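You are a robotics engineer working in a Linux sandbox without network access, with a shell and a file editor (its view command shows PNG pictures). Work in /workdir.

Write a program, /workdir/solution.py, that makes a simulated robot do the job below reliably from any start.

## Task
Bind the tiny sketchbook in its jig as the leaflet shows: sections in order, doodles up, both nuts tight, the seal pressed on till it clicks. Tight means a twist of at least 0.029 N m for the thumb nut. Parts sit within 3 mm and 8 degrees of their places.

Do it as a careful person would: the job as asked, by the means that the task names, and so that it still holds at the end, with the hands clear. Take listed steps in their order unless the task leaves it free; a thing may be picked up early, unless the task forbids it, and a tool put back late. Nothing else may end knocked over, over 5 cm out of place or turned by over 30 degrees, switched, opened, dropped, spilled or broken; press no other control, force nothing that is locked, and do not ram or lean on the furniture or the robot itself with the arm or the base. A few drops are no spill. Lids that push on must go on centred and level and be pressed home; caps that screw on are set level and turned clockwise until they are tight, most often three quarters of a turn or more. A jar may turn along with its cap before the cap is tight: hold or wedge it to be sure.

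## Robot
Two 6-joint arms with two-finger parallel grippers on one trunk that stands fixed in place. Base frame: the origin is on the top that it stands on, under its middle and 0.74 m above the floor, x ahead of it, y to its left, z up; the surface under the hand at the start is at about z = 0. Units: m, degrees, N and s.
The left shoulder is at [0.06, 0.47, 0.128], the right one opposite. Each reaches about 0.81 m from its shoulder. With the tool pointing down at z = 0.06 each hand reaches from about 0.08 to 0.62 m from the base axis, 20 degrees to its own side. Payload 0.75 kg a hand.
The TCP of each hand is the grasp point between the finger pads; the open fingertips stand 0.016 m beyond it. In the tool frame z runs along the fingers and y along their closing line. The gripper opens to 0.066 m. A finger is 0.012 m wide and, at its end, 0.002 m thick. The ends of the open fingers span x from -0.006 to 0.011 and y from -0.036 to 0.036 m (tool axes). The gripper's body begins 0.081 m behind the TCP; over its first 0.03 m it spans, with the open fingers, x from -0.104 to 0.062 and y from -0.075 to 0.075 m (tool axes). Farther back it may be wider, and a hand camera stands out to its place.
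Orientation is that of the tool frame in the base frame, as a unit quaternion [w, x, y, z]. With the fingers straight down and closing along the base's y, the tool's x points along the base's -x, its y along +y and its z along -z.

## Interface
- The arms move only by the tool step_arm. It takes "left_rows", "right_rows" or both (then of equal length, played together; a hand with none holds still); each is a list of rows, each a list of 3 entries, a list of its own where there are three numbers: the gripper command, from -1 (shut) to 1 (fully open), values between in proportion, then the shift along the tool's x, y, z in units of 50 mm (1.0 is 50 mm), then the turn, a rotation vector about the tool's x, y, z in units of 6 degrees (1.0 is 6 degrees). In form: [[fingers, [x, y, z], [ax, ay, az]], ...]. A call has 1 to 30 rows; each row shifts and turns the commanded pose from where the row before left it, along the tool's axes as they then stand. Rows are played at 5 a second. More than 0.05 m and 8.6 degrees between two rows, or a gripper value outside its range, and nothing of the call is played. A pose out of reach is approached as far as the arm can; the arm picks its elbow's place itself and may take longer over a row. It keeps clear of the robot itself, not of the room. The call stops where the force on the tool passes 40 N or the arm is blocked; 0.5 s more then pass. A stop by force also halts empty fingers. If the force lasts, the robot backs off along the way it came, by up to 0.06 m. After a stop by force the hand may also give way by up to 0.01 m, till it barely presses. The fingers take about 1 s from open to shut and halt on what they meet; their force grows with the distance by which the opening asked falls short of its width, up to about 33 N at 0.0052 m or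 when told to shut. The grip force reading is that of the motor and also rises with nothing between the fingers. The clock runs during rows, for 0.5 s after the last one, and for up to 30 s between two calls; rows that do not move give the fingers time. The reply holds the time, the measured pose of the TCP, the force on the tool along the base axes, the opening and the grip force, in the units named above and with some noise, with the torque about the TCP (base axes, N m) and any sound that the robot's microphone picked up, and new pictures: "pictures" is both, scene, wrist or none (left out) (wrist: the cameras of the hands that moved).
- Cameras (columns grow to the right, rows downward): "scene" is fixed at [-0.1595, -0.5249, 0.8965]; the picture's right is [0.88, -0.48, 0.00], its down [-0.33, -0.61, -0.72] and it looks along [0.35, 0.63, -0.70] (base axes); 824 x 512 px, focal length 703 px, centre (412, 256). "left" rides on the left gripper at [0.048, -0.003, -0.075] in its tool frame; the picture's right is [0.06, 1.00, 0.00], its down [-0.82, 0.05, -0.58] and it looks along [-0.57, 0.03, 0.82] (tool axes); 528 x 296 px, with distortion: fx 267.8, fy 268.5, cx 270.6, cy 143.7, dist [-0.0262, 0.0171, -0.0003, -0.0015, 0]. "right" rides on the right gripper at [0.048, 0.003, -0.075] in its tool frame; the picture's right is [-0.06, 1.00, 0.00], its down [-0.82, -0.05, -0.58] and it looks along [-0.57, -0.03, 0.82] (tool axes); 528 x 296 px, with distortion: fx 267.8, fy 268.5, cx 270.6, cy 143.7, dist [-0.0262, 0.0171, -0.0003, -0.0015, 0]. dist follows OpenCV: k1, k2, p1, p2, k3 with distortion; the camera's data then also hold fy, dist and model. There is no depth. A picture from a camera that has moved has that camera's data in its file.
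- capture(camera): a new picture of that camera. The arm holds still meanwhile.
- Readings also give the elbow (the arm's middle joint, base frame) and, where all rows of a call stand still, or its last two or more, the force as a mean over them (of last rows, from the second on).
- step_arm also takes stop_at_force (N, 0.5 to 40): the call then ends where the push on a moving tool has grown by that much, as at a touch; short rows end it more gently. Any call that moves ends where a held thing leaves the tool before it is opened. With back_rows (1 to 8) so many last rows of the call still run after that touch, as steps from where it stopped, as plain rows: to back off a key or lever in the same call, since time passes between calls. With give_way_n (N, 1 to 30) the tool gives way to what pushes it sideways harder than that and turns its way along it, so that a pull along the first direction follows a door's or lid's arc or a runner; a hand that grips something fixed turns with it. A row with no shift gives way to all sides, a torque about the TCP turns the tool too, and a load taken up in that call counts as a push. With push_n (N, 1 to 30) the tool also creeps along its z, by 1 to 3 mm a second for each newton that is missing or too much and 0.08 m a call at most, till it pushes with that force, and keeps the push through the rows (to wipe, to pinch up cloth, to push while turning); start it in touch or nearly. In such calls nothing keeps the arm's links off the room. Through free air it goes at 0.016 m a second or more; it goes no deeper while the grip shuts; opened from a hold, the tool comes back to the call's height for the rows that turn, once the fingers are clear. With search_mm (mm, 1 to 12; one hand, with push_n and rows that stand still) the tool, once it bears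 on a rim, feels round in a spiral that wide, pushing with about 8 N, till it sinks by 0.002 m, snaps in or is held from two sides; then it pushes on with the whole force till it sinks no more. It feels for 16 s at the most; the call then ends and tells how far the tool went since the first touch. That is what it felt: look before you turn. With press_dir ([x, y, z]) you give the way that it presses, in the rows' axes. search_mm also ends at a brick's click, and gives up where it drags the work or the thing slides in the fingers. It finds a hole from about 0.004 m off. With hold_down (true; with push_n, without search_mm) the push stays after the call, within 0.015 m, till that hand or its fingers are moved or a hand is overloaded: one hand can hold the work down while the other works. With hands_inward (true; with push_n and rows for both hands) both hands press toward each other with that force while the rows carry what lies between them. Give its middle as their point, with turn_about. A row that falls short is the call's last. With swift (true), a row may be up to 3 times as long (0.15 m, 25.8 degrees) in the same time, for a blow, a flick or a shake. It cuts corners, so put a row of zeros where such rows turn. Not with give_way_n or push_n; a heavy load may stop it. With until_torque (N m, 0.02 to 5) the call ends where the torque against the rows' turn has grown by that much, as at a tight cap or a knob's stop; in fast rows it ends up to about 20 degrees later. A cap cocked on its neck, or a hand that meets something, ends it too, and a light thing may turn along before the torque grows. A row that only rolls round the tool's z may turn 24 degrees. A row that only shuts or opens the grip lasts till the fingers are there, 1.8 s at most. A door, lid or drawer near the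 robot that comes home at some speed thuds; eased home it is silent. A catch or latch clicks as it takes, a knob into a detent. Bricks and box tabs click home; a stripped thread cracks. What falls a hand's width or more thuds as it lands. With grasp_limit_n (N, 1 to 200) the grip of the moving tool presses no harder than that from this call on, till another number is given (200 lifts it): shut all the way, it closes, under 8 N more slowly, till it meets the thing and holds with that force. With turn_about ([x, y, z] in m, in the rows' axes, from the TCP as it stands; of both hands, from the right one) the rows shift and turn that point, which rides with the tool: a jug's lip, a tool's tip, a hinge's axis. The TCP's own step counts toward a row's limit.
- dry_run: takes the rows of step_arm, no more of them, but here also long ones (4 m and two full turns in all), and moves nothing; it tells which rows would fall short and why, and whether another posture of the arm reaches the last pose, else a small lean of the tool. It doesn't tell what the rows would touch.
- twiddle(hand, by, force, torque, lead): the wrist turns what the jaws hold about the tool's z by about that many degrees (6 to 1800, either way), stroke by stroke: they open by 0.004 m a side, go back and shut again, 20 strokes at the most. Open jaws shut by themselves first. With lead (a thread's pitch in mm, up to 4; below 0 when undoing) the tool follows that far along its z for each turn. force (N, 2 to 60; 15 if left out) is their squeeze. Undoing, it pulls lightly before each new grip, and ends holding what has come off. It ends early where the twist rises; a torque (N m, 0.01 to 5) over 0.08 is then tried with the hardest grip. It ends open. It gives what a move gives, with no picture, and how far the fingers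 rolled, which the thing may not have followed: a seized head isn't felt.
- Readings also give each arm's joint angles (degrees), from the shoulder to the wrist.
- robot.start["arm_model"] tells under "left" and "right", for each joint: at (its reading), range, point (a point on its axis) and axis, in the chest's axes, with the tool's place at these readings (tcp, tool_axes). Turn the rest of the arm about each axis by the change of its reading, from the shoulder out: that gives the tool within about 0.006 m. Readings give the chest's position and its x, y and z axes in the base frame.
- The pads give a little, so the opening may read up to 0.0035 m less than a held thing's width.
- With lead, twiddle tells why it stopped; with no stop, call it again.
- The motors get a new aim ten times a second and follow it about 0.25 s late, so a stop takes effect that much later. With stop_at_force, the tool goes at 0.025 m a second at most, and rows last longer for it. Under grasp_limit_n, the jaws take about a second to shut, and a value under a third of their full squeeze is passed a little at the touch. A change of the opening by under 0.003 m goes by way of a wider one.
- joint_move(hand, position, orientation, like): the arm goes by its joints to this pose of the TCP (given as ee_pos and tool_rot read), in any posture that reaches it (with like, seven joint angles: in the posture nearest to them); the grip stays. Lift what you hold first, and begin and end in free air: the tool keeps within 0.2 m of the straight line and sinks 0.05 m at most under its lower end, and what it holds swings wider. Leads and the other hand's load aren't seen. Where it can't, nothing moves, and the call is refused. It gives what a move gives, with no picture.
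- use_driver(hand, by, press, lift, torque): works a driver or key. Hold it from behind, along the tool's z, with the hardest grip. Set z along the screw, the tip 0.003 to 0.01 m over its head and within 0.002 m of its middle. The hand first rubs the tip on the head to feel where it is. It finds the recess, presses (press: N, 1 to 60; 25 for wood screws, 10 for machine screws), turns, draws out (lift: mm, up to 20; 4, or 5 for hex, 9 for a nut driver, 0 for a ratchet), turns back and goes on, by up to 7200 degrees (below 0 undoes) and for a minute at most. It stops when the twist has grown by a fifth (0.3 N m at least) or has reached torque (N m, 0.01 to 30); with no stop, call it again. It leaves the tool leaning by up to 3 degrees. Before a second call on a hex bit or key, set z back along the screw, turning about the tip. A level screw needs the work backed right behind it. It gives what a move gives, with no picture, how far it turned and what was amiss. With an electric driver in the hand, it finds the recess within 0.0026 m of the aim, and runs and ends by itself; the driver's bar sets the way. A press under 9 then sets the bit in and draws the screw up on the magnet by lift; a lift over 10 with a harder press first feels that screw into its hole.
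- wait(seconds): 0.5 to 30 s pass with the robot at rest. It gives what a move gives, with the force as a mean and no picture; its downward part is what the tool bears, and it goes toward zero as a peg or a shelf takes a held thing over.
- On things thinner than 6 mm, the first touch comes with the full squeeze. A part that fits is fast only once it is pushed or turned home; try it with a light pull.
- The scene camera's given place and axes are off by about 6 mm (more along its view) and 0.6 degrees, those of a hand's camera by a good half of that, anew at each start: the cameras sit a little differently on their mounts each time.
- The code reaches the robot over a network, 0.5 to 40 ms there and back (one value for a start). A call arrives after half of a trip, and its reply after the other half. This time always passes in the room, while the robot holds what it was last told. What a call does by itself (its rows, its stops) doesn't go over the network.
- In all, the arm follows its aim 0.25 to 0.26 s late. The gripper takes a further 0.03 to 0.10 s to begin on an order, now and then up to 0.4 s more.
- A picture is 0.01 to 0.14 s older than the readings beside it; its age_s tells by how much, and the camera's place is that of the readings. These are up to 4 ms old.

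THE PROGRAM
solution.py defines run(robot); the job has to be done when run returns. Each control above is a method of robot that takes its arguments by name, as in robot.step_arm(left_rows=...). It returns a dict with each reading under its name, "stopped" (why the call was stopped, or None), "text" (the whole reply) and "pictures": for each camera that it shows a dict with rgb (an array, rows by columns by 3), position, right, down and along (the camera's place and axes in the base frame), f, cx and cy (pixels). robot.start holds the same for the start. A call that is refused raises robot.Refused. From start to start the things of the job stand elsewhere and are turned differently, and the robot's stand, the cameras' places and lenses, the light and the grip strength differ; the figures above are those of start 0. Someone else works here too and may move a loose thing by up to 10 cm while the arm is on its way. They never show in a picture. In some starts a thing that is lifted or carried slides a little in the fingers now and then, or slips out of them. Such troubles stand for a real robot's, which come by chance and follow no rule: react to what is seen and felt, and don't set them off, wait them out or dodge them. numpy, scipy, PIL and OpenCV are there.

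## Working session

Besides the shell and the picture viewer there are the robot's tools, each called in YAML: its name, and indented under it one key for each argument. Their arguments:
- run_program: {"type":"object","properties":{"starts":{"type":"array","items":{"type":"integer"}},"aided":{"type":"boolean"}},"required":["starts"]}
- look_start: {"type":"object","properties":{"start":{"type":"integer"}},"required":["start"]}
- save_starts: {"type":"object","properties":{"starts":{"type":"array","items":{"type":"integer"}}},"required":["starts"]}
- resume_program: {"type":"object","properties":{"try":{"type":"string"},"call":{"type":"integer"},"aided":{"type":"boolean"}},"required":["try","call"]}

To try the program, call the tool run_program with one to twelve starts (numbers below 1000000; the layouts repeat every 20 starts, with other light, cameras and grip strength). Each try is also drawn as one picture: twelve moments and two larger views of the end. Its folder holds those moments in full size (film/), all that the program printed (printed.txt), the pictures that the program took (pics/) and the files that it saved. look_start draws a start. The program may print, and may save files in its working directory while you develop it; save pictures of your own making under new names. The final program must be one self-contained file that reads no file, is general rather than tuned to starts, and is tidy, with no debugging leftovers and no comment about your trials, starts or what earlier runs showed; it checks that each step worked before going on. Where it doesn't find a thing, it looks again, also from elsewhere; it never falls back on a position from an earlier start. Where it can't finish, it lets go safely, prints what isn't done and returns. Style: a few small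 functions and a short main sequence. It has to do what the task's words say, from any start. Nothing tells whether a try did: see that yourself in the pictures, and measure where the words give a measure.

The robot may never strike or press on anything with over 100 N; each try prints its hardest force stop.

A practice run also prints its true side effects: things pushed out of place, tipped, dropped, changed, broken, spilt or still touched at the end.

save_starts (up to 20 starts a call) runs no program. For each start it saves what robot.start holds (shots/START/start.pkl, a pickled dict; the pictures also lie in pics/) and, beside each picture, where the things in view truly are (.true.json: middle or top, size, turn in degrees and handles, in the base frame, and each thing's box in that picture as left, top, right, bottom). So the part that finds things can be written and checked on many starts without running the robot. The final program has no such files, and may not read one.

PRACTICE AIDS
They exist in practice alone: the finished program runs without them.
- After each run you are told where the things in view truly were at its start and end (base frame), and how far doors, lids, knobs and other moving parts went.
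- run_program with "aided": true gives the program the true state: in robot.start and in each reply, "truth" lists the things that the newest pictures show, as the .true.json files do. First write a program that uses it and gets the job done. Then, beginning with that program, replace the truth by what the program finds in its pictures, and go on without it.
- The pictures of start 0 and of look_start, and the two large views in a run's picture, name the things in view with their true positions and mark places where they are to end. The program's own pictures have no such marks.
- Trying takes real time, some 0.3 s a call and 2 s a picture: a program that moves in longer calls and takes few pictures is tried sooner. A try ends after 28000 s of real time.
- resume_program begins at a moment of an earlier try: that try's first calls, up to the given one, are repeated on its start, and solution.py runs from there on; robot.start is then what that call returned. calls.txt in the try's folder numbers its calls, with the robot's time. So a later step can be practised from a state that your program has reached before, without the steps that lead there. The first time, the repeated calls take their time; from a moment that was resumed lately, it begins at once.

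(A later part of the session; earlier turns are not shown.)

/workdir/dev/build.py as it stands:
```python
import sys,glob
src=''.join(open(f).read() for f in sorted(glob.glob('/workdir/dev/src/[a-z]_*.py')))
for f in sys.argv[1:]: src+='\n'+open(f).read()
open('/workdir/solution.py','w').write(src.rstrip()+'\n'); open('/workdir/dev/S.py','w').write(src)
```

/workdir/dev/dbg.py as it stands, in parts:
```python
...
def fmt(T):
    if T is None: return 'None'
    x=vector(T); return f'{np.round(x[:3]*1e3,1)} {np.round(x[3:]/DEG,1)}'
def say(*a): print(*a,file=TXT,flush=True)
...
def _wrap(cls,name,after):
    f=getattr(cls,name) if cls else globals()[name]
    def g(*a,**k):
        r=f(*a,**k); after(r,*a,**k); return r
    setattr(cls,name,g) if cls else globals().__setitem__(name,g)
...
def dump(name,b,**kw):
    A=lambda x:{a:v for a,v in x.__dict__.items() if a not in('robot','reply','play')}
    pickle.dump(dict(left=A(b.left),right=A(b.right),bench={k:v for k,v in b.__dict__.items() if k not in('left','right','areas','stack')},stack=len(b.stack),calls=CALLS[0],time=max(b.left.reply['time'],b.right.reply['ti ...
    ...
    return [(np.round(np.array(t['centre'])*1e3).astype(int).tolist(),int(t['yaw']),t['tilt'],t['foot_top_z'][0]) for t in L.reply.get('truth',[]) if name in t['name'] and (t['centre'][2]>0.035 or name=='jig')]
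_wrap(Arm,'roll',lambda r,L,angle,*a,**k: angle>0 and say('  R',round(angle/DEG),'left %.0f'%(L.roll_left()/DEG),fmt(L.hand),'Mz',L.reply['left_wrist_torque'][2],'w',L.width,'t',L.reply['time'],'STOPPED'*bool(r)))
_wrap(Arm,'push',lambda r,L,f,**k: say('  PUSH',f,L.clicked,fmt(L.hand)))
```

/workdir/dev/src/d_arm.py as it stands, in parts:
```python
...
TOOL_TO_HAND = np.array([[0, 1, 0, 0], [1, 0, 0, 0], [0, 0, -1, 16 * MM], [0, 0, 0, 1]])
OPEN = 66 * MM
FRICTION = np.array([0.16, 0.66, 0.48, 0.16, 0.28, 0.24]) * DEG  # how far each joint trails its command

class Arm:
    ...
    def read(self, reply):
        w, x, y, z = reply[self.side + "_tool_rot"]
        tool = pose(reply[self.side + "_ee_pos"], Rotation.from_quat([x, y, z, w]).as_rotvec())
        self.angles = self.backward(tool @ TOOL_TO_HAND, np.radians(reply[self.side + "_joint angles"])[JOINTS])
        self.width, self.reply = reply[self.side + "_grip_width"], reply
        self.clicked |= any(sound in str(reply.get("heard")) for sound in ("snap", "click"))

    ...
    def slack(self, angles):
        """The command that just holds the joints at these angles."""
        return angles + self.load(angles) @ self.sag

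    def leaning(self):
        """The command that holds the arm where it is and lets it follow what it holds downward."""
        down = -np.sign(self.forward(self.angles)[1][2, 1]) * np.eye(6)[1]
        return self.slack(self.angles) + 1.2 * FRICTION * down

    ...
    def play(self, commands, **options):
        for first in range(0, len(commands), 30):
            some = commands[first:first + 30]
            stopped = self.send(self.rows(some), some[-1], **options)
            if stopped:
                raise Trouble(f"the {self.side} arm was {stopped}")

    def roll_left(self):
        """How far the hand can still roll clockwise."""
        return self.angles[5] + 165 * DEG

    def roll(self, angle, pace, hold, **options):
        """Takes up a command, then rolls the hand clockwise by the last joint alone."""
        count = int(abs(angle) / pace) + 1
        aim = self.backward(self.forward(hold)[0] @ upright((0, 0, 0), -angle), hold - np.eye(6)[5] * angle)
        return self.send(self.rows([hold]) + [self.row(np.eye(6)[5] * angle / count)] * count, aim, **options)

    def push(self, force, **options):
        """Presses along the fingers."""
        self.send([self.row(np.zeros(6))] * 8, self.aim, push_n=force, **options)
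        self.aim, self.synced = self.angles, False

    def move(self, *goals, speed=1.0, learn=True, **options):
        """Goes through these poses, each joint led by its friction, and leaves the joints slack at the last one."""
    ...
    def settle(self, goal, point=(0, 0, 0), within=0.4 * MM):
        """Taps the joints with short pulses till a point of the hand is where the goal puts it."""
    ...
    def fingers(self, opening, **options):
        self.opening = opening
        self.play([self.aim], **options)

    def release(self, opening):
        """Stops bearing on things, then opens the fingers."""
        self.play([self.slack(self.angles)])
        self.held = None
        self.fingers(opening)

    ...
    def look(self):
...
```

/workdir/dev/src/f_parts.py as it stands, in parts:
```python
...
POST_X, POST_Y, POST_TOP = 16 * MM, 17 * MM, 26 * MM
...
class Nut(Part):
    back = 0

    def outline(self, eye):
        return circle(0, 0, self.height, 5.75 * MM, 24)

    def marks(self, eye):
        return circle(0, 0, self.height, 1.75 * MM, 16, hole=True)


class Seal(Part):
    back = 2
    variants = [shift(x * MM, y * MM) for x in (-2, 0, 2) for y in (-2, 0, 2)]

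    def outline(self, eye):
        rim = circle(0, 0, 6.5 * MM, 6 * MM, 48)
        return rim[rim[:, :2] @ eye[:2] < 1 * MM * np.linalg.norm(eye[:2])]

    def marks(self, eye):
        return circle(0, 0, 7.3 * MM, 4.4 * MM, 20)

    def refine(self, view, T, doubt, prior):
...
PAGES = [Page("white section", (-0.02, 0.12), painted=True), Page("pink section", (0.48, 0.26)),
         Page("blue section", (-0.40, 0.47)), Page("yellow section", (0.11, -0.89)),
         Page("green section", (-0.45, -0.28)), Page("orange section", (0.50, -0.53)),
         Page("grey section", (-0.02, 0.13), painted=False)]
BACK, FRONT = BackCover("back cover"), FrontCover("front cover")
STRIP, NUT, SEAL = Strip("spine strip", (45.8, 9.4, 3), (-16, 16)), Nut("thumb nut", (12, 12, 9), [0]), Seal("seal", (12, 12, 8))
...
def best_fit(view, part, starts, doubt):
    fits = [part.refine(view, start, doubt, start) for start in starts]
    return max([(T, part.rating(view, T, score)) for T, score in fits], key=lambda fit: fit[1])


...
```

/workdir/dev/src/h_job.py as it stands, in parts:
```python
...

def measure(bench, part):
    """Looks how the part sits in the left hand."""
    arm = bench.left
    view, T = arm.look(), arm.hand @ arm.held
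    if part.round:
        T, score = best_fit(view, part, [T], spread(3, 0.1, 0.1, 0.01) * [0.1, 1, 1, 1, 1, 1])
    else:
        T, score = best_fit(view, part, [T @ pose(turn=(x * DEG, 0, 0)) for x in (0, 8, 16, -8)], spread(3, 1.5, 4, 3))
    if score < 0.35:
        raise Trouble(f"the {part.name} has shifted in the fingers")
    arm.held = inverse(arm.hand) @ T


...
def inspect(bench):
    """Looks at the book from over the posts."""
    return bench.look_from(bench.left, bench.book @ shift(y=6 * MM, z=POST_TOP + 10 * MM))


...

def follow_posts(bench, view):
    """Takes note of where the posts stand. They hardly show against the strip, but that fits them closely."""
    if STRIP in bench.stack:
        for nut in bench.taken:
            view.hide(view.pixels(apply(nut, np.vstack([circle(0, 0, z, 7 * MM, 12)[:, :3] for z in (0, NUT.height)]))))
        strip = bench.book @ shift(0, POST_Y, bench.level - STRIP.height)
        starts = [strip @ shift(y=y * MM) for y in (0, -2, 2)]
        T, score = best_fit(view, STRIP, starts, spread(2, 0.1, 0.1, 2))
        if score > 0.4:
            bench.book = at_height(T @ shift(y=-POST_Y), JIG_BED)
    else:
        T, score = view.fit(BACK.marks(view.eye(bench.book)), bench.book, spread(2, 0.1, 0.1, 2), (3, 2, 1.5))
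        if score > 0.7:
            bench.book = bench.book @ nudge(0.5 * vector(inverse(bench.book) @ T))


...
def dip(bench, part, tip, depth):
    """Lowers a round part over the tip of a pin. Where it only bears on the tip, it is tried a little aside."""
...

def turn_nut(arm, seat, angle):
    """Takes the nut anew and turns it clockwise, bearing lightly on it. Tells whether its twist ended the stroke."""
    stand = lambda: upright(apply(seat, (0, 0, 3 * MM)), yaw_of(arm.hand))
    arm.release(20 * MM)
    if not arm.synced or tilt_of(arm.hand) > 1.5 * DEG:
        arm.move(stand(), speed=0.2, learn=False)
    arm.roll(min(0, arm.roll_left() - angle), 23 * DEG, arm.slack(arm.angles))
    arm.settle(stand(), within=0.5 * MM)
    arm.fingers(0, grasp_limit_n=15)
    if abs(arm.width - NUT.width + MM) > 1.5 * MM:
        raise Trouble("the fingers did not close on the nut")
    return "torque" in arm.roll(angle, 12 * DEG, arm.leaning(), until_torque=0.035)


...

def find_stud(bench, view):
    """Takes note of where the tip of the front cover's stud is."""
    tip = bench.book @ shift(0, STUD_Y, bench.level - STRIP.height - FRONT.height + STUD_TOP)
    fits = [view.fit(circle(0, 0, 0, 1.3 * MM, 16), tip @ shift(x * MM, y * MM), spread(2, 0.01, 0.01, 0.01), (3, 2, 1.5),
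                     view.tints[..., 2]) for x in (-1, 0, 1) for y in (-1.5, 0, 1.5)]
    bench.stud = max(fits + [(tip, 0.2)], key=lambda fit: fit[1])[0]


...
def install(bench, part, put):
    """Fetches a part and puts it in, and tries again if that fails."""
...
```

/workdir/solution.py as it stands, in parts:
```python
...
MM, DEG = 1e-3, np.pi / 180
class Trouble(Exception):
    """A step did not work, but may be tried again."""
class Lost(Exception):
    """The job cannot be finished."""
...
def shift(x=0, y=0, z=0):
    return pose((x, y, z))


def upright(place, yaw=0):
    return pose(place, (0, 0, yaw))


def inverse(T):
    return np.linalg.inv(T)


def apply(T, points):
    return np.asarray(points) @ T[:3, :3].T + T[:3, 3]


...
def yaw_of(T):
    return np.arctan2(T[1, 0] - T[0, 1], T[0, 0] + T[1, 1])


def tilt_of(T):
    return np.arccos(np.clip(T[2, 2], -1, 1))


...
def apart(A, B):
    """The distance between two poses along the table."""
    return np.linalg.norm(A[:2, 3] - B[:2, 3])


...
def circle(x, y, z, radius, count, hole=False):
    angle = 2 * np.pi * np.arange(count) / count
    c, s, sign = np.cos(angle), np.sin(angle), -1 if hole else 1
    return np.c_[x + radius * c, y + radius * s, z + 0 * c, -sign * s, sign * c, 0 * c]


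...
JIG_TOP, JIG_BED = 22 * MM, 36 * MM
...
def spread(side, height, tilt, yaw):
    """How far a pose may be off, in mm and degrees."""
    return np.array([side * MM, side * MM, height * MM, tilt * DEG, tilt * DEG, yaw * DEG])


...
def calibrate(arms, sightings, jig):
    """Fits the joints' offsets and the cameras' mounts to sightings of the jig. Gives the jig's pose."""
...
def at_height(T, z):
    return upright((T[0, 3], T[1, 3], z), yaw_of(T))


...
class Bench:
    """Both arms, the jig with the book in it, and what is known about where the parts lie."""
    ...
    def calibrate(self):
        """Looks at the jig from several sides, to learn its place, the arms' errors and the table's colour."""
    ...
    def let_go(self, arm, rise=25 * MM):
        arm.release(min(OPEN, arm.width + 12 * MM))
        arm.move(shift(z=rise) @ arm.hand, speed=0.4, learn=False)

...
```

View /workdir/tmp/a.png

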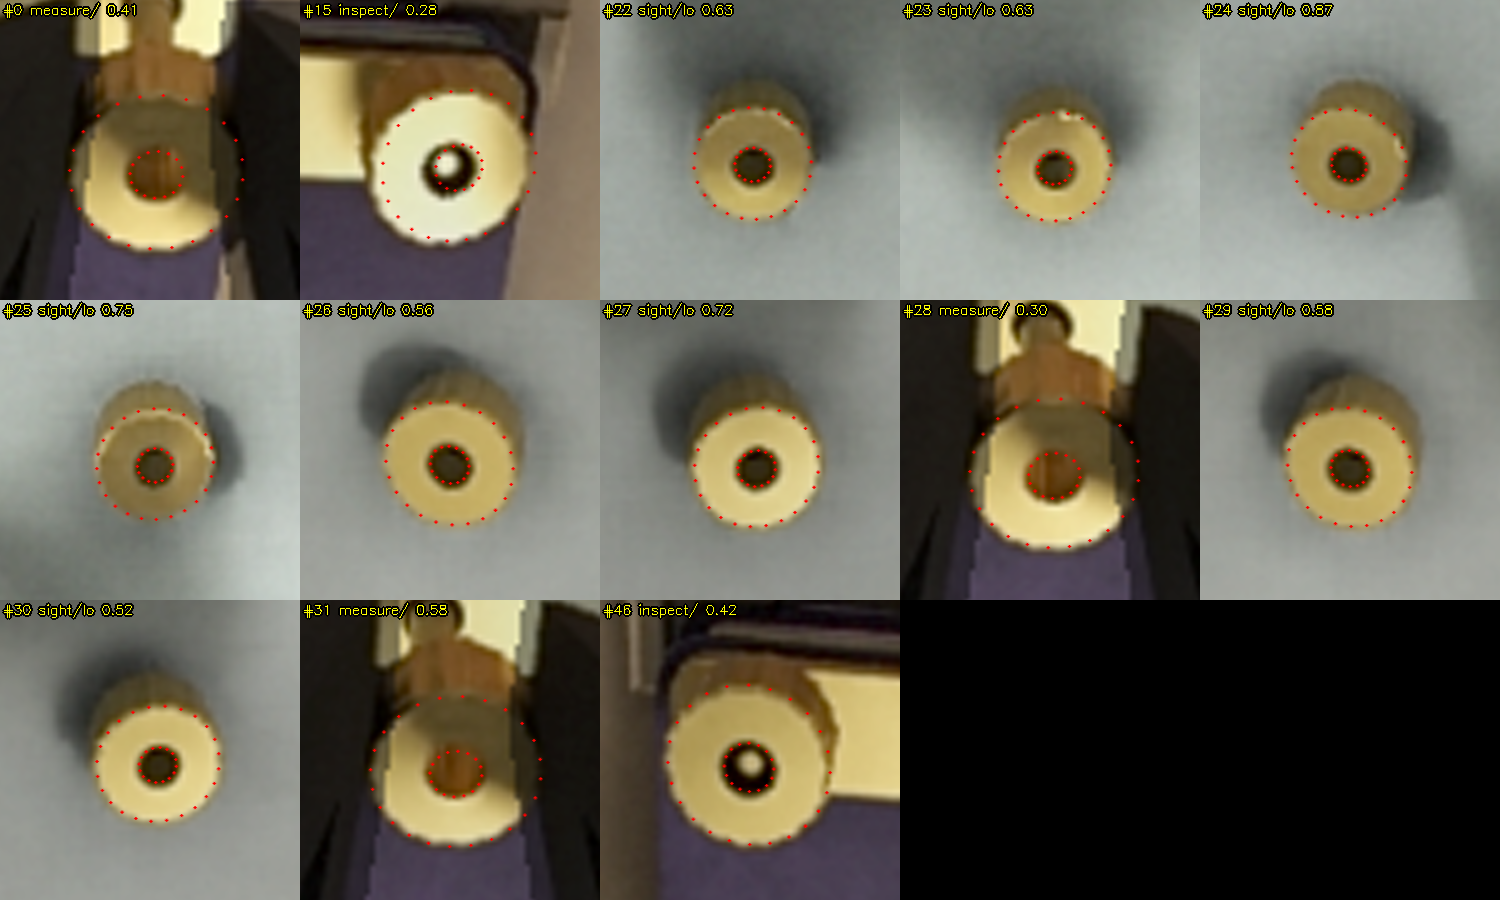

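```bash
cd /workdir/dev; python - <<'E'
def sub(f,a,b,n=1):
    s=open(f).read(); assert s.count(a)>=1,(f,a); open(f,'w').write(s.replace(a,b) if n==0 else s.replace(a,b,n))
f='src/h_job.py'
s=open(f).read()
a=s.index('def turn_nut('); b=s.index('def find_stud(')
s=s[:a]+'''def take_nut(arm, seat):
    """Opens, rolls back as far as the wrist goes and takes the nut anew, with the hand's axis on the post."""
    stand = lambda: upright(apply(seat, (0, 0, 3.2 * MM)), yaw_of(arm.hand))
    arm.release(20 * MM)
    if not arm.synced or tilt_of(arm.hand) > 1.5 * DEG:
        arm.move(stand(), speed=0.2, learn=False)
    arm.roll(arm.roll_left() - 2 * ROLL, 23 * DEG, arm.slack(arm.angles))
    arm.settle(stand(), within=0.5 * MM)
    arm.fingers(0, grasp_limit_n=22)


def tighten(arm, seat):
    """Turns the nut in short steps till it twists back much harder than it did while it ran free."""
    free = []
    for _ in range(10):
        take_nut(arm, seat)
        hold = arm.leaning()
        while arm.roll_left() > 25 * DEG and arm.width > 9.7 * MM and apart(arm.hand, seat) < 2.8 * MM:
            if arm.roll(30 * DEG, 16 * DEG, hold):
                break
            hold = arm.aim
            if len(free) > 5 and all(arm.twist(count) > np.median(free[-12:]) + TWIST * share
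                                     for count, share in ((1, 0.7), (3, 0.9), (6, 1))):
                return True
            free.append(arm.twist(1))
        if arm.width < 5 * MM:
            break
    return False


def screw(bench, part):
    """Starts a nut on a free post, turns it tight and makes sure that it has come down on the strip."""
    arm, post = bench.left, shift(-POST_X if bench.taken else POST_X, POST_Y, bench.level)
    dip(bench, part, at_height(bench.book @ post, JIG_BED + POST_TOP), 4.5 * MM)
    arm.roll(min(arm.roll_left(), 180 * DEG), 15 * DEG, arm.leaning())
    for _ in range(3):
        tight = tighten(arm, bench.book @ post)
        bench.let_go(arm, 15 * MM)
        follow_posts(bench, inspect(bench), bench.book @ post)
        view, seat = arm.look(), bench.book @ post
        T, score = best_fit(view, part, [seat @ shift(z=z * MM) for z in (0, 2.5, 5)], spread(0.5, 4, 0.1, 0.01))
        if score < 0.2 or apart(T, seat) > 2 * MM:
            raise Trouble("the nut has come off its post")
        if tight and T[2, 3] < seat[2, 3] + 3 * MM:
            bench.taken.append(seat)
            return find_stud(bench, view)
    raise Lost("a nut does not get tight")


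'''+s[b:]
open(f,'w').write(s)
sub(f,'def follow_posts(bench, view):','def follow_posts(bench, view, *nuts):')
sub(f,'for nut in bench.taken:','for nut in [*bench.taken, *nuts]:')
sub(f,'for z in (0, NUT.height)]','for z in (0, 12 * MM)]')
sub(f,"best_fit(view, part, [T], spread(3, 0.1,","best_fit(view, part, T @ np.array(part.variants), spread(3, 0.1,")
sub(f,"    if score < 0.35:\n        raise Trouble(f\"the {part.name} has shifted","    if score < (0.2 if part.round else 0.35):\n        raise Trouble(f\"the {part.name} has shifted")
sub(f,'''binding

def measure''','''binding

TWIST = 0.06  # N m: twice what makes a nut tight, and half of what the fingers can give before they slip


def measure''')
sub('src/f_parts.py','''    back = 2
    variants = [shift(x * MM, y * MM) for x in (-2, 0, 2) for y in (-2, 0, 2)]
''','''    back = 2
''')
sub('src/f_parts.py','''    back = 0
''','''    back, variants = 0, [shift(y=y * MM) for y in (0, -2, 2)]
''')
sub('src/f_parts.py','circle(0, 0, self.height, 1.75 * MM, 16, hole=True)','circle(0, 0, self.height, 1.85 * MM, 16, hole=True)')
sub('src/d_arm.py','return self.angles[5] + 165 * DEG','return self.angles[5] + ROLL')
sub('src/d_arm.py','OPEN = 66 * MM\n','OPEN, ROLL = 66 * MM, 165 * DEG\n')
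sub('src/d_arm.py','return self.slack(self.angles) + 1.2 * FRICTION * down','return self.slack(self.angles) + FRICTION * down')
sub('src/d_arm.py','''    def push(self''','''    def twist(self, count):
        """The torque against a clockwise roll, as the mean of so many readings."""
        readings = [self.reply[self.side + "_wrist_torque"][2]]
        while len(readings) < count:
            self.play([self.aim])
            readings.append(self.reply[self.side + "_wrist_torque"][2])
        return np.mean(readings)

    def push(self''')
s=open('dbg.py').read()
a=s.index("_wrap(Arm,'roll'"); b=s.index("_wrap(Arm,'push'")
s=s[:a]+'''def _roll(r,L,angle,*a,**k):
    if angle<0: return
    if abs(angle-30*DEG)>1e-6: say('  R',round(angle/DEG),fmt(L.hand))
    else: say(f"  r {L.roll_left()/DEG:.0f} Mz {L.reply['left_wrist_torque'][2]} lag {(L.angles-L.aim)[5]/DEG:.2f} w {L.width*1e3:.1f} {fmt(L.hand)}",'STOPPED'*bool(r))
_wrap(Arm,'roll',_roll)
_wrap(Arm,'twist',lambda r,L,n: n>1 and say(f'  twist{n} {r:.3f} lag {(L.angles-L.aim)[5]/DEG:.2f}'))
_wrap(None,'tighten',lambda r,L,seat: say('  TIGHT',r,fmt(seat)))
_wrap(None,'take_nut',lambda r,L,seat: say('  took',fmt(inverse(seat)@L.hand)))
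'''+s[b:]
open('dbg.py','w').write(s)
E
cat > x2.py <<'E'
def go(robot):
    b=Bench(robot); L=b.left; b.calibrate(); say('jig',fmt(b.jig),L.offsets/DEG,b.right.offsets/DEG)
    install(b,BACK,lay_cover); dump('cover',b)
    for part in PAGES+[FRONT,STRIP]: install(b,part,thread); dump(part.name.split()[0],b)
    install(b,NUT,screw); dump('nut1',b)
    install(b,NUT,screw); dump('nut2',b)
    install(b,SEAL,press); dump('seal',b); print('ALL DONE')
E
python build.py dbg.py x2.py; python -m pyflakes /workdir/solution.py 2>&1 | head; python -c "import ast;ast.parse(open('/workdir/solution.py').read())"
```

```text
python3.13: No module named pyflakes
```

run_program:
  starts: [1,2,3,4,5,8,10,16]

```text
start 1: the program ran to its end; ended at 1261 s after 737 calls; force stops 0; side effects: none; picture: runs/023_start1/film.png
truly, at the start (base frame, m): back cover middle [0.412, 0.209, 0.013], turned -142.0 degrees; page section middle [0.372, 0.389, 0.016], turned -88.0 degrees; page section middle [0.281, -0.206, 0.016], turned -90.0 degrees; page section middle [0.286, 0.464, 0.016], turned -88.0 degrees; page section middle [0.28, -0.128, 0.016], turned -90.0 degrees; page section middle [0.374, 0.311, 0.016], turned -88.0 degrees; page section middle [0.29, 0.308, 0.016], turned -88.0 degrees; page section middle [0.28, -0.05, 0.016], turned -90.0 degrees; front cover middle [0.364, -0.049, 0.018], turned -90.0 degrees; spine strip middle [0.365, -0.205, 0.017], turned -90.0 degrees; thumb nut middle [0.436, -0.067, 0.017], turned -90.0 degrees; thumb nut middle [0.436, -0.127, 0.017], turned -90.0 degrees; round seal middle [0.437, -0.187, 0.016], turned -90.0 degrees; yellow t-shirt middle [0.311, -0.429, 0.037], its own corners (two of the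 hem, then the upper outer ends) [[0.23, -0.384, 0.002], [0.398, -0.36, 0.012], [0.376, -0.414, 0.001], [0.276, -0.43, 0.001]], the middle of its top edge [0.398, -0.489, 0.006], 19% lying open; binding parts board middle [0.362, 0.388, 0.008], turned -88.0 degrees; binding jig middle [0.31, 0.15, 0.02], turned -90.0 degrees
truly, at the end (base frame, m): back cover middle [0.311, 0.15, 0.049], turned -90.0 degrees; page section middle [0.311, 0.15, 0.039], turned -91.0 degrees; page section middle [0.311, 0.15, 0.041], turned -90.0 degrees; page section middle [0.311, 0.15, 0.042], turned -89.0 degrees; page section middle [0.311, 0.15, 0.044], turned -89.0 degrees; page section middle [0.311, 0.15, 0.046], turned -89.0 degrees; page section middle [0.311, 0.15, 0.047], turned -89.0 degrees; front cover middle [0.311, 0.149, 0.053], turned -89.0 degrees; spine strip middle [0.311, 0.166, 0.053], turned -89.0 degrees; thumb nut middle [0.295, 0.166, 0.062], turned -44.0 degrees; thumb nut middle [0.327, 0.166, 0.062], turned 43.0 degrees; round seal middle [0.312, 0.141, 0.056], turned 130.0 degrees; binding jig middle [0.31, 0.15, 0.02], turned -90.0 degrees; binding parts board middle [0.354, -0.127, 0.008], turned -90.0 degrees; yellow t-shirt middle [0.311, -0.429, 0.037], its own corners (two of the hem, then the upper outer ends) [[0.23, -0.384, 0.002], [0.398, -0.36, 0.012], [0.376, -0.414, 0.001], [0.276, -0.43, 0.001]], the middle of its top edge [0.398, -0.489, 0.006], 19% lying open; binding parts board middle [0.362, 0.388, 0.008], turned -88.0 degrees
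pink section: the left arm was stopped in row 20 (left hand): the held thing left the tool; the commanded pose is now the measured one
yellow section: the left arm was stopped in row 7 (left hand): the held thing left the tool; the commanded pose is now the measured one
orange section: the left arm was stopped in row 9 (left hand): the held thing left the tool; the commanded pose is now the measured one
orange section: the orange section missed the posts
grey section: the fingers closed on something else or on nothing
ALL DONE

start 2: the program ran to its end; ended at 1207 s after 676 calls; force stops 0; side effects: none; picture: runs/023_start2/film.png
truly, at the start (base frame, m): back cover middle [0.203, 0.403, 0.017], turned -41.0 degrees; page section middle [0.348, 0.421, 0.016], turned -96.0 degrees; page section middle [0.286, -0.164, 0.016], turned -88.0 degrees; page section middle [0.273, 0.507, 0.016], turned -96.0 degrees; page section middle [0.283, -0.086, 0.016], turned -88.0 degrees; page section middle [0.34, 0.343, 0.016], turned -96.0 degrees; page section middle [0.256, 0.352, 0.016], turned -96.0 degrees; page section middle [0.28, -0.008, 0.016], turned -88.0 degrees; front cover middle [0.364, -0.005, 0.018], turned -88.0 degrees; spine strip middle [0.37, -0.161, 0.017], turned -88.0 degrees; thumb nut middle [0.436, -0.02, 0.017], turned -88.0 degrees; yellow t-shirt middle [0.311, -0.429, 0.037], its own corners (two of the hem, then the upper outer ends) [[0.23, -0.384, 0.002], [0.398, -0.36, 0.012], [0.376, -0.414, 0.001], [0.276, -0.43, 0.001]], the middle of its top edge [0.398, -0.489, 0.006], 19% lying open; binding parts board middle [0.338, 0.422, 0.008], turned -96.0 degrees; binding jig middle [0.31, 0.15, 0.02], turned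 -90.0 degrees; binding parts board middle [0.357, -0.083, 0.008], turned -88.0 degrees
truly, at the end (base frame, m): back cover middle [0.311, 0.149, 0.049], turned -90.0 degrees; page section middle [0.31, 0.15, 0.039], turned -90.0 degrees; page section middle [0.31, 0.15, 0.041], turned -90.0 degrees; page section middle [0.311, 0.15, 0.042], turned -90.0 degrees; page section middle [0.311, 0.15, 0.044], turned -90.0 degrees; page section middle [0.311, 0.15, 0.046], turned -90.0 degrees; page section middle [0.311, 0.15, 0.047], turned -90.0 degrees; front cover middle [0.311, 0.149, 0.053], turned -90.0 degrees; spine strip middle [0.311, 0.166, 0.053], turned -90.0 degrees; thumb nut middle [0.327, 0.166, 0.063], turned 157.0 degrees; thumb nut middle [0.295, 0.166, 0.061], turned -166.0 degrees; round seal middle [0.311, 0.141, 0.056], turned 137.0 degrees; binding jig middle [0.31, 0.15, 0.02], turned -90.0 degrees; binding parts board middle [0.357, -0.083, 0.008], turned -88.0 degrees; yellow t-shirt middle [0.311, -0.429, 0.037], its own corners (two of the hem, then the upper outer ends) [[0.23, -0.384, 0.002], [0.398, -0.36, 0.012], [0.376, -0.414, 0.001], [0.276, -0.43, 0.001]], the middle of its top edge [0.398, -0.489, 0.006], 19% lying open; binding parts board middle [0.338, 0.422, 0.008], turned -96.0 degrees
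grey section: the grey section missed the posts
ALL DONE

start 3: the program ran to its end; ended at 423 s after 187 calls; force stops 0; side effects: bind grey is still touched; picture: runs/023_start3/film.png
truly, at the start (base frame, m): back cover middle [0.266, 0.486, 0.03], turned 136.0 degrees; page section middle [0.373, 0.417, 0.016], turned -80.0 degrees; page section middle [0.255, -0.168, 0.016], turned -94.0 degrees; page section middle [0.277, 0.48, 0.016], turned -80.0 degrees; page section middle [0.26, -0.09, 0.016], turned -94.0 degrees; page section middle [0.386, 0.34, 0.016], turned -80.0 degrees; page section middle [0.303, 0.326, 0.016], turned -80.0 degrees; page section middle [0.266, -0.013, 0.016], turned -94.0 degrees; front cover middle [0.349, -0.018, 0.018], turned -94.0 degrees; spine strip middle [0.339, -0.174, 0.017], turned -94.0 degrees; thumb nut middle [0.42, -0.041, 0.017], turned -94.0 degrees; thumb nut middle [0.416, -0.101, 0.017], turned -94.0 degrees; round seal middle [0.412, -0.161, 0.016], turned -94.0 degrees; yellow t-shirt middle [0.311, -0.429, 0.037], its own corners (two of the hem, then the upper outer ends) [[0.23, -0.384, 0.002], [0.398, -0.36, 0.012], [0.376, -0.414, 0.001], [0.276, -0.43, 0.001]], the middle of its top edge [0.398, -0.489, 0.006], 19% lying open; binding parts board middle [0.363, 0.415, 0.008], turned -80.0 degrees; binding jig middle [0.31, 0.15, 0.02], turned -90.0 degrees
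truly, at the end (base frame, m): back cover middle [0.31, 0.149, 0.049], turned -90.0 degrees; page section middle [0.373, 0.417, 0.016], turned -80.0 degrees; page section middle [0.255, -0.168, 0.016], turned -94.0 degrees; page section middle [0.277, 0.48, 0.016], turned -80.0 degrees; page section middle [0.26, -0.09, 0.016], turned -94.0 degrees; page section middle [0.386, 0.34, 0.016], turned -80.0 degrees; page section middle [0.303, 0.326, 0.016], turned -80.0 degrees; page section middle [0.309, 0.149, 0.073], turned -90.0 degrees; front cover middle [0.349, -0.018, 0.018], turned -94.0 degrees; spine strip middle [0.339, -0.174, 0.017], turned -94.0 degrees; thumb nut middle [0.42, -0.041, 0.017], turned -94.0 degrees; thumb nut middle [0.416, -0.101, 0.017], turned -94.0 degrees; binding jig middle [0.31, 0.15, 0.02], turned -90.0 degrees; yellow t-shirt middle [0.311, -0.429, 0.037], its own corners (two of the hem, then the upper outer ends) [[0.23, -0.384, 0.002], [0.398, -0.36, 0.012], [0.376, -0.414, 0.001], [0.276, -0.43, 0.001]], the middle of its top edge [0.398, -0.489, 0.006], 19% lying open; binding parts board middle [0.334, -0.095, 0.008], turned -94.0 degrees; binding parts board middle [0.363, 0.415, 0.008], turned -80.0 degrees
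white section: the white section does not lie in its place
white section: the white section has shifted in the fingers
white section: the white section has shifted in the fingers
white section: the white section has shifted in the fingers
white section: the white section has shifted in the fingers
white section: the white section has shifted in the fingers
white section: the white section has shifted in the fingers
white section: the white section has shifted in the fingers
END Lost('the white section could not be put in')

start 4: the program ran to its end; ended at 1165 s after 710 calls; force stops 0; side effects: none; picture: runs/023_start4/film.png
truly, at the start (base frame, m): back cover middle [0.225, 0.497, 0.027], turned -94.0 degrees; page section middle [0.338, 0.428, 0.016], turned -87.0 degrees; page section middle [0.277, -0.195, 0.016], turned -93.0 degrees; page section middle [0.249, 0.502, 0.021], turned -87.0 degrees; page section middle [0.281, -0.117, 0.016], turned -93.0 degrees; page section middle [0.342, 0.35, 0.016], turned -87.0 degrees; page section middle [0.258, 0.346, 0.016], turned -87.0 degrees; page section middle [0.285, -0.039, 0.016], turned -93.0 degrees; front cover middle [0.369, -0.043, 0.018], turned -93.0 degrees; spine strip middle [0.361, -0.199, 0.017], turned -93.0 degrees; thumb nut middle [0.44, -0.065, 0.017], turned -93.0 degrees; thumb nut middle [0.437, -0.125, 0.017], turned -93.0 degrees; round seal middle [0.434, -0.185, 0.016], turned -93.0 degrees; yellow t-shirt middle [0.311, -0.429, 0.037], its own corners (two of the hem, then the upper outer ends) [[0.23, -0.384, 0.002], [0.398, -0.36, 0.012], [0.376, -0.414, 0.001], [0.276, -0.43, 0.001]], the middle of its top edge [0.398, -0.489, 0.006], 19%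 lying open; binding parts board middle [0.328, 0.428, 0.008], turned -87.0 degrees; binding jig middle [0.31, 0.15, 0.02], turned -90.0 degrees
truly, at the end (base frame, m): back cover middle [0.311, 0.149, 0.049], turned -90.0 degrees; page section middle [0.31, 0.15, 0.039], turned -89.0 degrees; page section middle [0.311, 0.15, 0.04], turned -89.0 degrees; page section middle [0.311, 0.15, 0.042], turned -89.0 degrees; page section middle [0.311, 0.15, 0.044], turned -89.0 degrees; page section middle [0.311, 0.15, 0.045], turned -89.0 degrees; page section middle [0.311, 0.15, 0.047], turned -89.0 degrees; front cover middle [0.311, 0.149, 0.052], turned -89.0 degrees; spine strip middle [0.311, 0.166, 0.053], turned 90.0 degrees; thumb nut middle [0.327, 0.166, 0.062], turned -9.0 degrees; thumb nut middle [0.295, 0.166, 0.062], turned -25.0 degrees; round seal middle [0.311, 0.141, 0.055], turned 130.0 degrees; binding jig middle [0.31, 0.15, 0.02], turned -90.0 degrees; binding parts board middle [0.355, -0.121, 0.008], turned -93.0 degrees; yellow t-shirt middle [0.311, -0.429, 0.037], its own corners (two of the hem, then the upper outer ends) [[0.23, -0.384, 0.002], [0.398, -0.36, 0.012], [0.376, -0.414, 0.001], [0.276, -0.43, 0.001]], the middle of its top edge [0.398, -0.489, 0.006], 19% lying open; binding leaflet middle [0.598, 0.105, 0.133], turned -89.0 degrees
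ALL DONE

start 5: the program ran to its end; ended at 1077 s after 647 calls; force stops 0; side effects: none; picture: runs/023_start5/film.png
truly, at the start (base frame, m): back cover middle [0.474, 0.218, 0.013], turned -96.0 degrees; page section middle [0.332, 0.479, 0.016], turned -90.0 degrees; page section middle [0.294, -0.184, 0.016], turned -74.0 degrees; page section middle [0.248, 0.558, 0.016], turned -90.0 degrees; page section middle [0.273, -0.109, 0.016], turned -74.0 degrees; page section middle [0.332, 0.401, 0.016], turned -90.0 degrees; page section middle [0.248, 0.402, 0.016], turned -90.0 degrees; page section middle [0.251, -0.034, 0.016], turned -74.0 degrees; front cover middle [0.332, -0.011, 0.018], turned -74.0 degrees; spine strip middle [0.375, -0.161, 0.017], turned -74.0 degrees; thumb nut middle [0.406, -0.008, 0.017], turned -74.0 degrees; thumb nut middle [0.423, -0.066, 0.017], turned -74.0 degrees; round seal middle [0.439, -0.124, 0.016], turned -74.0 degrees; yellow t-shirt middle [0.311, -0.379, 0.037], its own corners (two of the hem, then the upper outer ends) [[0.23, -0.334, 0.002], [0.398, -0.31, 0.012], [0.376, -0.364, 0.001], [0.276, -0.38, 0.001]], the middle of its top edge [0.398, -0.439, 0.006], 19% lying open; binding jig middle [0.31, 0.2, 0.02], turned -90.0 degrees; binding parts board middle [0.322, 0.479, 0.008], turned -90.0 degrees
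truly, at the end (base frame, m): back cover middle [0.31, 0.2, 0.049], turned -90.0 degrees; page section middle [0.311, 0.2, 0.039], turned -90.0 degrees; page section middle [0.31, 0.2, 0.041], turned -90.0 degrees; page section middle [0.311, 0.2, 0.042], turned -90.0 degrees; page section middle [0.311, 0.2, 0.044], turned -90.0 degrees; page section middle [0.311, 0.2, 0.046], turned -90.0 degrees; page section middle [0.311, 0.2, 0.047], turned -90.0 degrees; front cover middle [0.311, 0.199, 0.053], turned -90.0 degrees; spine strip middle [0.311, 0.216, 0.053], turned -90.0 degrees; thumb nut middle [0.327, 0.216, 0.063], turned 145.0 degrees; thumb nut middle [0.295, 0.216, 0.06], turned -83.0 degrees; round seal middle [0.311, 0.191, 0.056], turned 158.0 degrees; binding jig middle [0.31, 0.2, 0.02], turned -90.0 degrees; yellow t-shirt middle [0.311, -0.379, 0.037], its own corners (two of the hem, then the upper outer ends) [[0.23, -0.334, 0.002], [0.398, -0.31, 0.012], [0.376, -0.364, 0.001], [0.276, -0.38, 0.001]], the middle of its top edge [0.398, -0.439, 0.006], 19% lying open; binding parts board middle [0.344, -0.088, 0.008], turned -74.0 degrees; binding parts board middle [0.322, 0.479, 0.008], turned -90.0 degrees
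pink section: the right arm was stopped in row 6 (right hand): the held thing left the tool; the commanded pose is now the measured one
front cover: the left arm was stopped in row 12 (left hand): the held thing left the tool; the commanded pose is now the measured one
front cover: the front cover missed the posts
ALL DONE

start 8: the program ran to its end; ended at 1389 s after 795 calls; force stops 0; side effects: none; picture: runs/023_start8/film.png
truly, at the start (base frame, m): back cover middle [0.237, 0.484, 0.028], turned 61.0 degrees; page section middle [0.34, 0.425, 0.016], turned -90.0 degrees; page section middle [0.263, -0.176, 0.016], turned -96.0 degrees; page section middle [0.255, 0.499, 0.024], turned -91.0 degrees; page section middle [0.272, -0.099, 0.016], turned -96.0 degrees; page section middle [0.34, 0.347, 0.016], turned -90.0 degrees; page section middle [0.256, 0.347, 0.016], turned -90.0 degrees; page section middle [0.281, -0.021, 0.016], turned -96.0 degrees; front cover middle [0.364, -0.031, 0.018], turned -96.0 degrees; spine strip middle [0.347, -0.186, 0.017], turned -96.0 degrees; thumb nut middle [0.434, -0.057, 0.017], turned -96.0 degrees; thumb nut middle [0.427, -0.116, 0.017], turned -96.0 degrees; round seal middle [0.42, -0.176, 0.016], turned -96.0 degrees; yellow t-shirt middle [0.311, -0.429, 0.037], its own corners (two of the hem, then the upper outer ends) [[0.23, -0.384, 0.002], [0.398, -0.36, 0.012], [0.376, -0.414, 0.001], [0.276, -0.43, 0.001]], the middle of its top edge [0.398, -0.489, 0.006], 19% lying open; binding parts board middle [0.33, 0.425, 0.008], turned -90.0 degrees; binding jig middle [0.31, 0.15, 0.02], turned -90.0 degrees
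truly, at the end (base frame, m): back cover middle [0.31, 0.149, 0.049], turned -90.0 degrees; page section middle [0.311, 0.15, 0.039], turned -89.0 degrees; page section middle [0.311, 0.15, 0.041], turned -89.0 degrees; page section middle [0.31, 0.15, 0.042], turned -89.0 degrees; page section middle [0.311, 0.15, 0.044], turned -89.0 degrees; page section middle [0.311, 0.15, 0.046], turned -89.0 degrees; front cover middle [0.311, 0.149, 0.053], turned -89.0 degrees; spine strip middle [0.311, 0.166, 0.053], turned 91.0 degrees; thumb nut middle [0.294, 0.166, 0.062], turned 30.0 degrees; thumb nut middle [0.326, 0.166, 0.06], turned -40.0 degrees; round seal middle [0.312, 0.141, 0.056], turned 127.0 degrees; binding jig middle [0.31, 0.15, 0.02], turned -90.0 degrees; binding parts board middle [0.345, -0.107, 0.008], turned -96.0 degrees; yellow t-shirt middle [0.311, -0.429, 0.037], its own corners (two of the hem, then the upper outer ends) [[0.23, -0.384, 0.002], [0.398, -0.36, 0.012], [0.376, -0.414, 0.001], [0.276, -0.43, 0.001]], the middle of its top edge [0.398, -0.489, 0.006], 19% lying open; binding parts board middle [0.33, 0.425, 0.008], turned -90.0 degrees; binding leaflet middle [0.622, 0.131, 0.133], turned -92.0 degrees
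yellow section: the yellow section has shifted in the fingers
yellow section: the left arm was stopped in row 13 (left hand): the held thing left the tool; the commanded pose is now the measured one
yellow section: the fingers closed on something else or on nothing
green section: the green section missed the posts
ALL DONE

start 10: the program ran to its end; ended at 962 s after 505 calls; force stops 0; side effects: none; picture: runs/023_start10/film.png
truly, at the start (base frame, m): back cover middle [0.232, 0.517, 0.023], turned 104.0 degrees; page section middle [0.348, 0.397, 0.016], turned -90.0 degrees; page section middle [0.287, -0.172, 0.016], turned -97.0 degrees; page section middle [0.265, 0.476, 0.016], turned -90.0 degrees; page section middle [0.296, -0.095, 0.016], turned -97.0 degrees; page section middle [0.348, 0.319, 0.016], turned -90.0 degrees; page section middle [0.264, 0.32, 0.016], turned -90.0 degrees; page section middle [0.305, -0.017, 0.016], turned -97.0 degrees; front cover middle [0.388, -0.027, 0.018], turned -97.0 degrees; spine strip middle [0.37, -0.182, 0.017], turned -97.0 degrees; thumb nut middle [0.458, -0.054, 0.017], turned -97.0 degrees; thumb nut middle [0.451, -0.113, 0.017], turned -97.0 degrees; round seal middle [0.444, -0.173, 0.016], turned -97.0 degrees; binding parts board middle [0.369, -0.103, 0.008], turned -97.0 degrees; binding jig middle [0.31, 0.15, 0.02], turned -90.0 degrees; binding parts board middle [0.338, 0.397, 0.008], turned -90.0 degrees
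truly, at the end (base frame, m): back cover middle [0.31, 0.15, 0.049], turned -91.0 degrees; page section middle [0.168, 0.114, 0.001], turned -84.0 degrees; page section middle [0.31, 0.15, 0.047], turned -91.0 degrees; front cover middle [0.388, -0.027, 0.018], turned -97.0 degrees; spine strip middle [0.37, -0.182, 0.017], turned -97.0 degrees; thumb nut middle [0.458, -0.054, 0.017], turned -97.0 degrees; thumb nut middle [0.451, -0.113, 0.017], turned -97.0 degrees; round seal middle [0.444, -0.173, 0.016], turned -97.0 degrees; binding jig middle [0.31, 0.15, 0.02], turned -90.0 degrees; binding parts board middle [0.369, -0.103, 0.008], turned -97.0 degrees; yellow t-shirt middle [0.311, -0.429, 0.037], its own corners (two of the hem, then the upper outer ends) [[0.23, -0.384, 0.002], [0.398, -0.359, 0.012], [0.376, -0.414, 0.001], [0.276, -0.429, 0.001]], the middle of its top edge [0.398, -0.489, 0.006], 19% lying open; binding parts board middle [0.338, 0.397, 0.008], turned -90.0 degrees; binding leaflet middle [0.621, 0.153, 0.133], turned -91.0 degrees
white section: the left arm was stopped in row 4 (left hand): the held thing left the tool; the commanded pose is now the measured one
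white section: the white section missed the posts
END Lost('the grey section is not to be found')

start 16: the program ran to its end; ended at 695 s after 419 calls; force stops 0; side effects: none; picture: runs/023_start16/film.png
truly, at the start (base frame, m): back cover middle [0.383, 0.408, 0.025], turned -8.0 degrees; page section middle [0.347, 0.408, 0.02], turned -97.0 degrees; page section middle [0.263, -0.148, 0.016], turned -96.0 degrees; page section middle [0.271, 0.495, 0.016], turned -97.0 degrees; page section middle [0.271, -0.07, 0.016], turned -96.0 degrees; page section middle [0.337, 0.331, 0.016], turned -97.0 degrees; page section middle [0.253, 0.34, 0.016], turned -97.0 degrees; page section middle [0.279, 0.007, 0.016], turned -96.0 degrees; front cover middle [0.362, -0.001, 0.018], turned -96.0 degrees; spine strip middle [0.347, -0.156, 0.017], turned -96.0 degrees; thumb nut middle [0.432, -0.026, 0.017], turned -96.0 degrees; thumb nut middle [0.426, -0.086, 0.017], turned -96.0 degrees; round seal middle [0.42, -0.146, 0.016], turned -96.0 degrees; yellow t-shirt middle [0.311, -0.429, 0.037], its own corners (two of the hem, then the upper outer ends) [[0.23, -0.384, 0.002], [0.398, -0.36, 0.012], [0.376, -0.414, 0.001], [0.276, -0.43, 0.001]], the middle of its top edge [0.398, -0.489, 0.006], 19% lying open; binding parts board middle [0.336, 0.409, 0.008], turned -97.0 degrees; binding jig middle [0.31, 0.15, 0.02], turned -90.0 degrees
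truly, at the end (base frame, m): back cover middle [0.31, 0.149, 0.049], turned -90.0 degrees; page section middle [0.309, 0.15, 0.045], turned -91.0 degrees; page section middle [0.309, 0.15, 0.049], turned -91.0 degrees; page section middle [0.308, 0.143, 0.044], turned -91.0 degrees; front cover middle [0.362, -0.001, 0.018], turned -96.0 degrees; spine strip middle [0.347, -0.156, 0.017], turned -96.0 degrees; thumb nut middle [0.432, -0.026, 0.017], turned -96.0 degrees; thumb nut middle [0.426, -0.086, 0.017], turned -96.0 degrees; round seal middle [0.42, -0.146, 0.016], turned -96.0 degrees; binding jig middle [0.31, 0.15, 0.02], turned -90.0 degrees; binding parts board middle [0.344, -0.078, 0.008], turned -96.0 degrees; yellow t-shirt middle [0.311, -0.429, 0.037], its own corners (two of the hem, then the upper outer ends) [[0.23, -0.384, 0.002], [0.398, -0.36, 0.012], [0.376, -0.414, 0.001], [0.276, -0.43, 0.001]], the middle of its top edge [0.398, -0.489, 0.006], 19% lying open; binding parts board middle [0.336, 0.409, 0.008], turned -97.0 degrees; binding leaflet middle [0.591, 0.195, 0.133], turned -89.0 degrees
white section: the white section has shifted in the fingers
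white section: the white section has shifted in the fingers
white section: the white section has shifted in the fingers
yellow section: the fingers closed on something else or on nothing
END Lost('the grey section is not to be found')
```

```bash
cd /workdir; ls; ls dev dev/src; wc -l dev/src/*.py; ls runs | tail -20
```

```text
dev
pics
runs
shots
solution.py
start0
tmp
dev:
S.py
_st.py
ba1.py
ba2.py
build.py
cal1.py
col1.py
col2.py
dbg.py
dv.py
e1.py
e2.py
e3.py
e4.py
e5.py
fing.py
geo1.py
geo2.py
geo3.py
kin.py
kin_.py
lay.py
lib0.py
log.txt
mk.py
mont.py
sh.py
src
src_bak1
src_bak2
t1.py
t10.py
t11.py
t12.py
t13.py
t14.py
t15.py
t16.py
t17.py
t2.py
t20.py
t21.py
t22.py
t3.py
t4.py
t5.py
t6.py
t7.py
t8.py
t9.py
vis0.py
x1.py
x2.py
x3.py
x4.py
x5.py
x6.py
x7.py

dev/src:
a_geom.py
b_shapes.py
c_view.py
d_arm.py
e_calib.py
f_parts.py
g_bench.py
h_job.py
   76 dev/src/a_geom.py
   42 dev/src/b_shapes.py
  102 dev/src/c_view.py
  214 dev/src/d_arm.py
   49 dev/src/e_calib.py
  250 dev/src/f_parts.py
  257 dev/src/g_bench.py
  185 dev/src/h_job.py
 1175 total
014_start1
015_start0
016_start0
017_start0
018_start0
019_start0
020_start0
021_start0
021_start3
021_start5
021_start6
022_start0
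023_start1
023_start10
023_start16
023_start2
023_start3
023_start4
023_start5
023_start8
```

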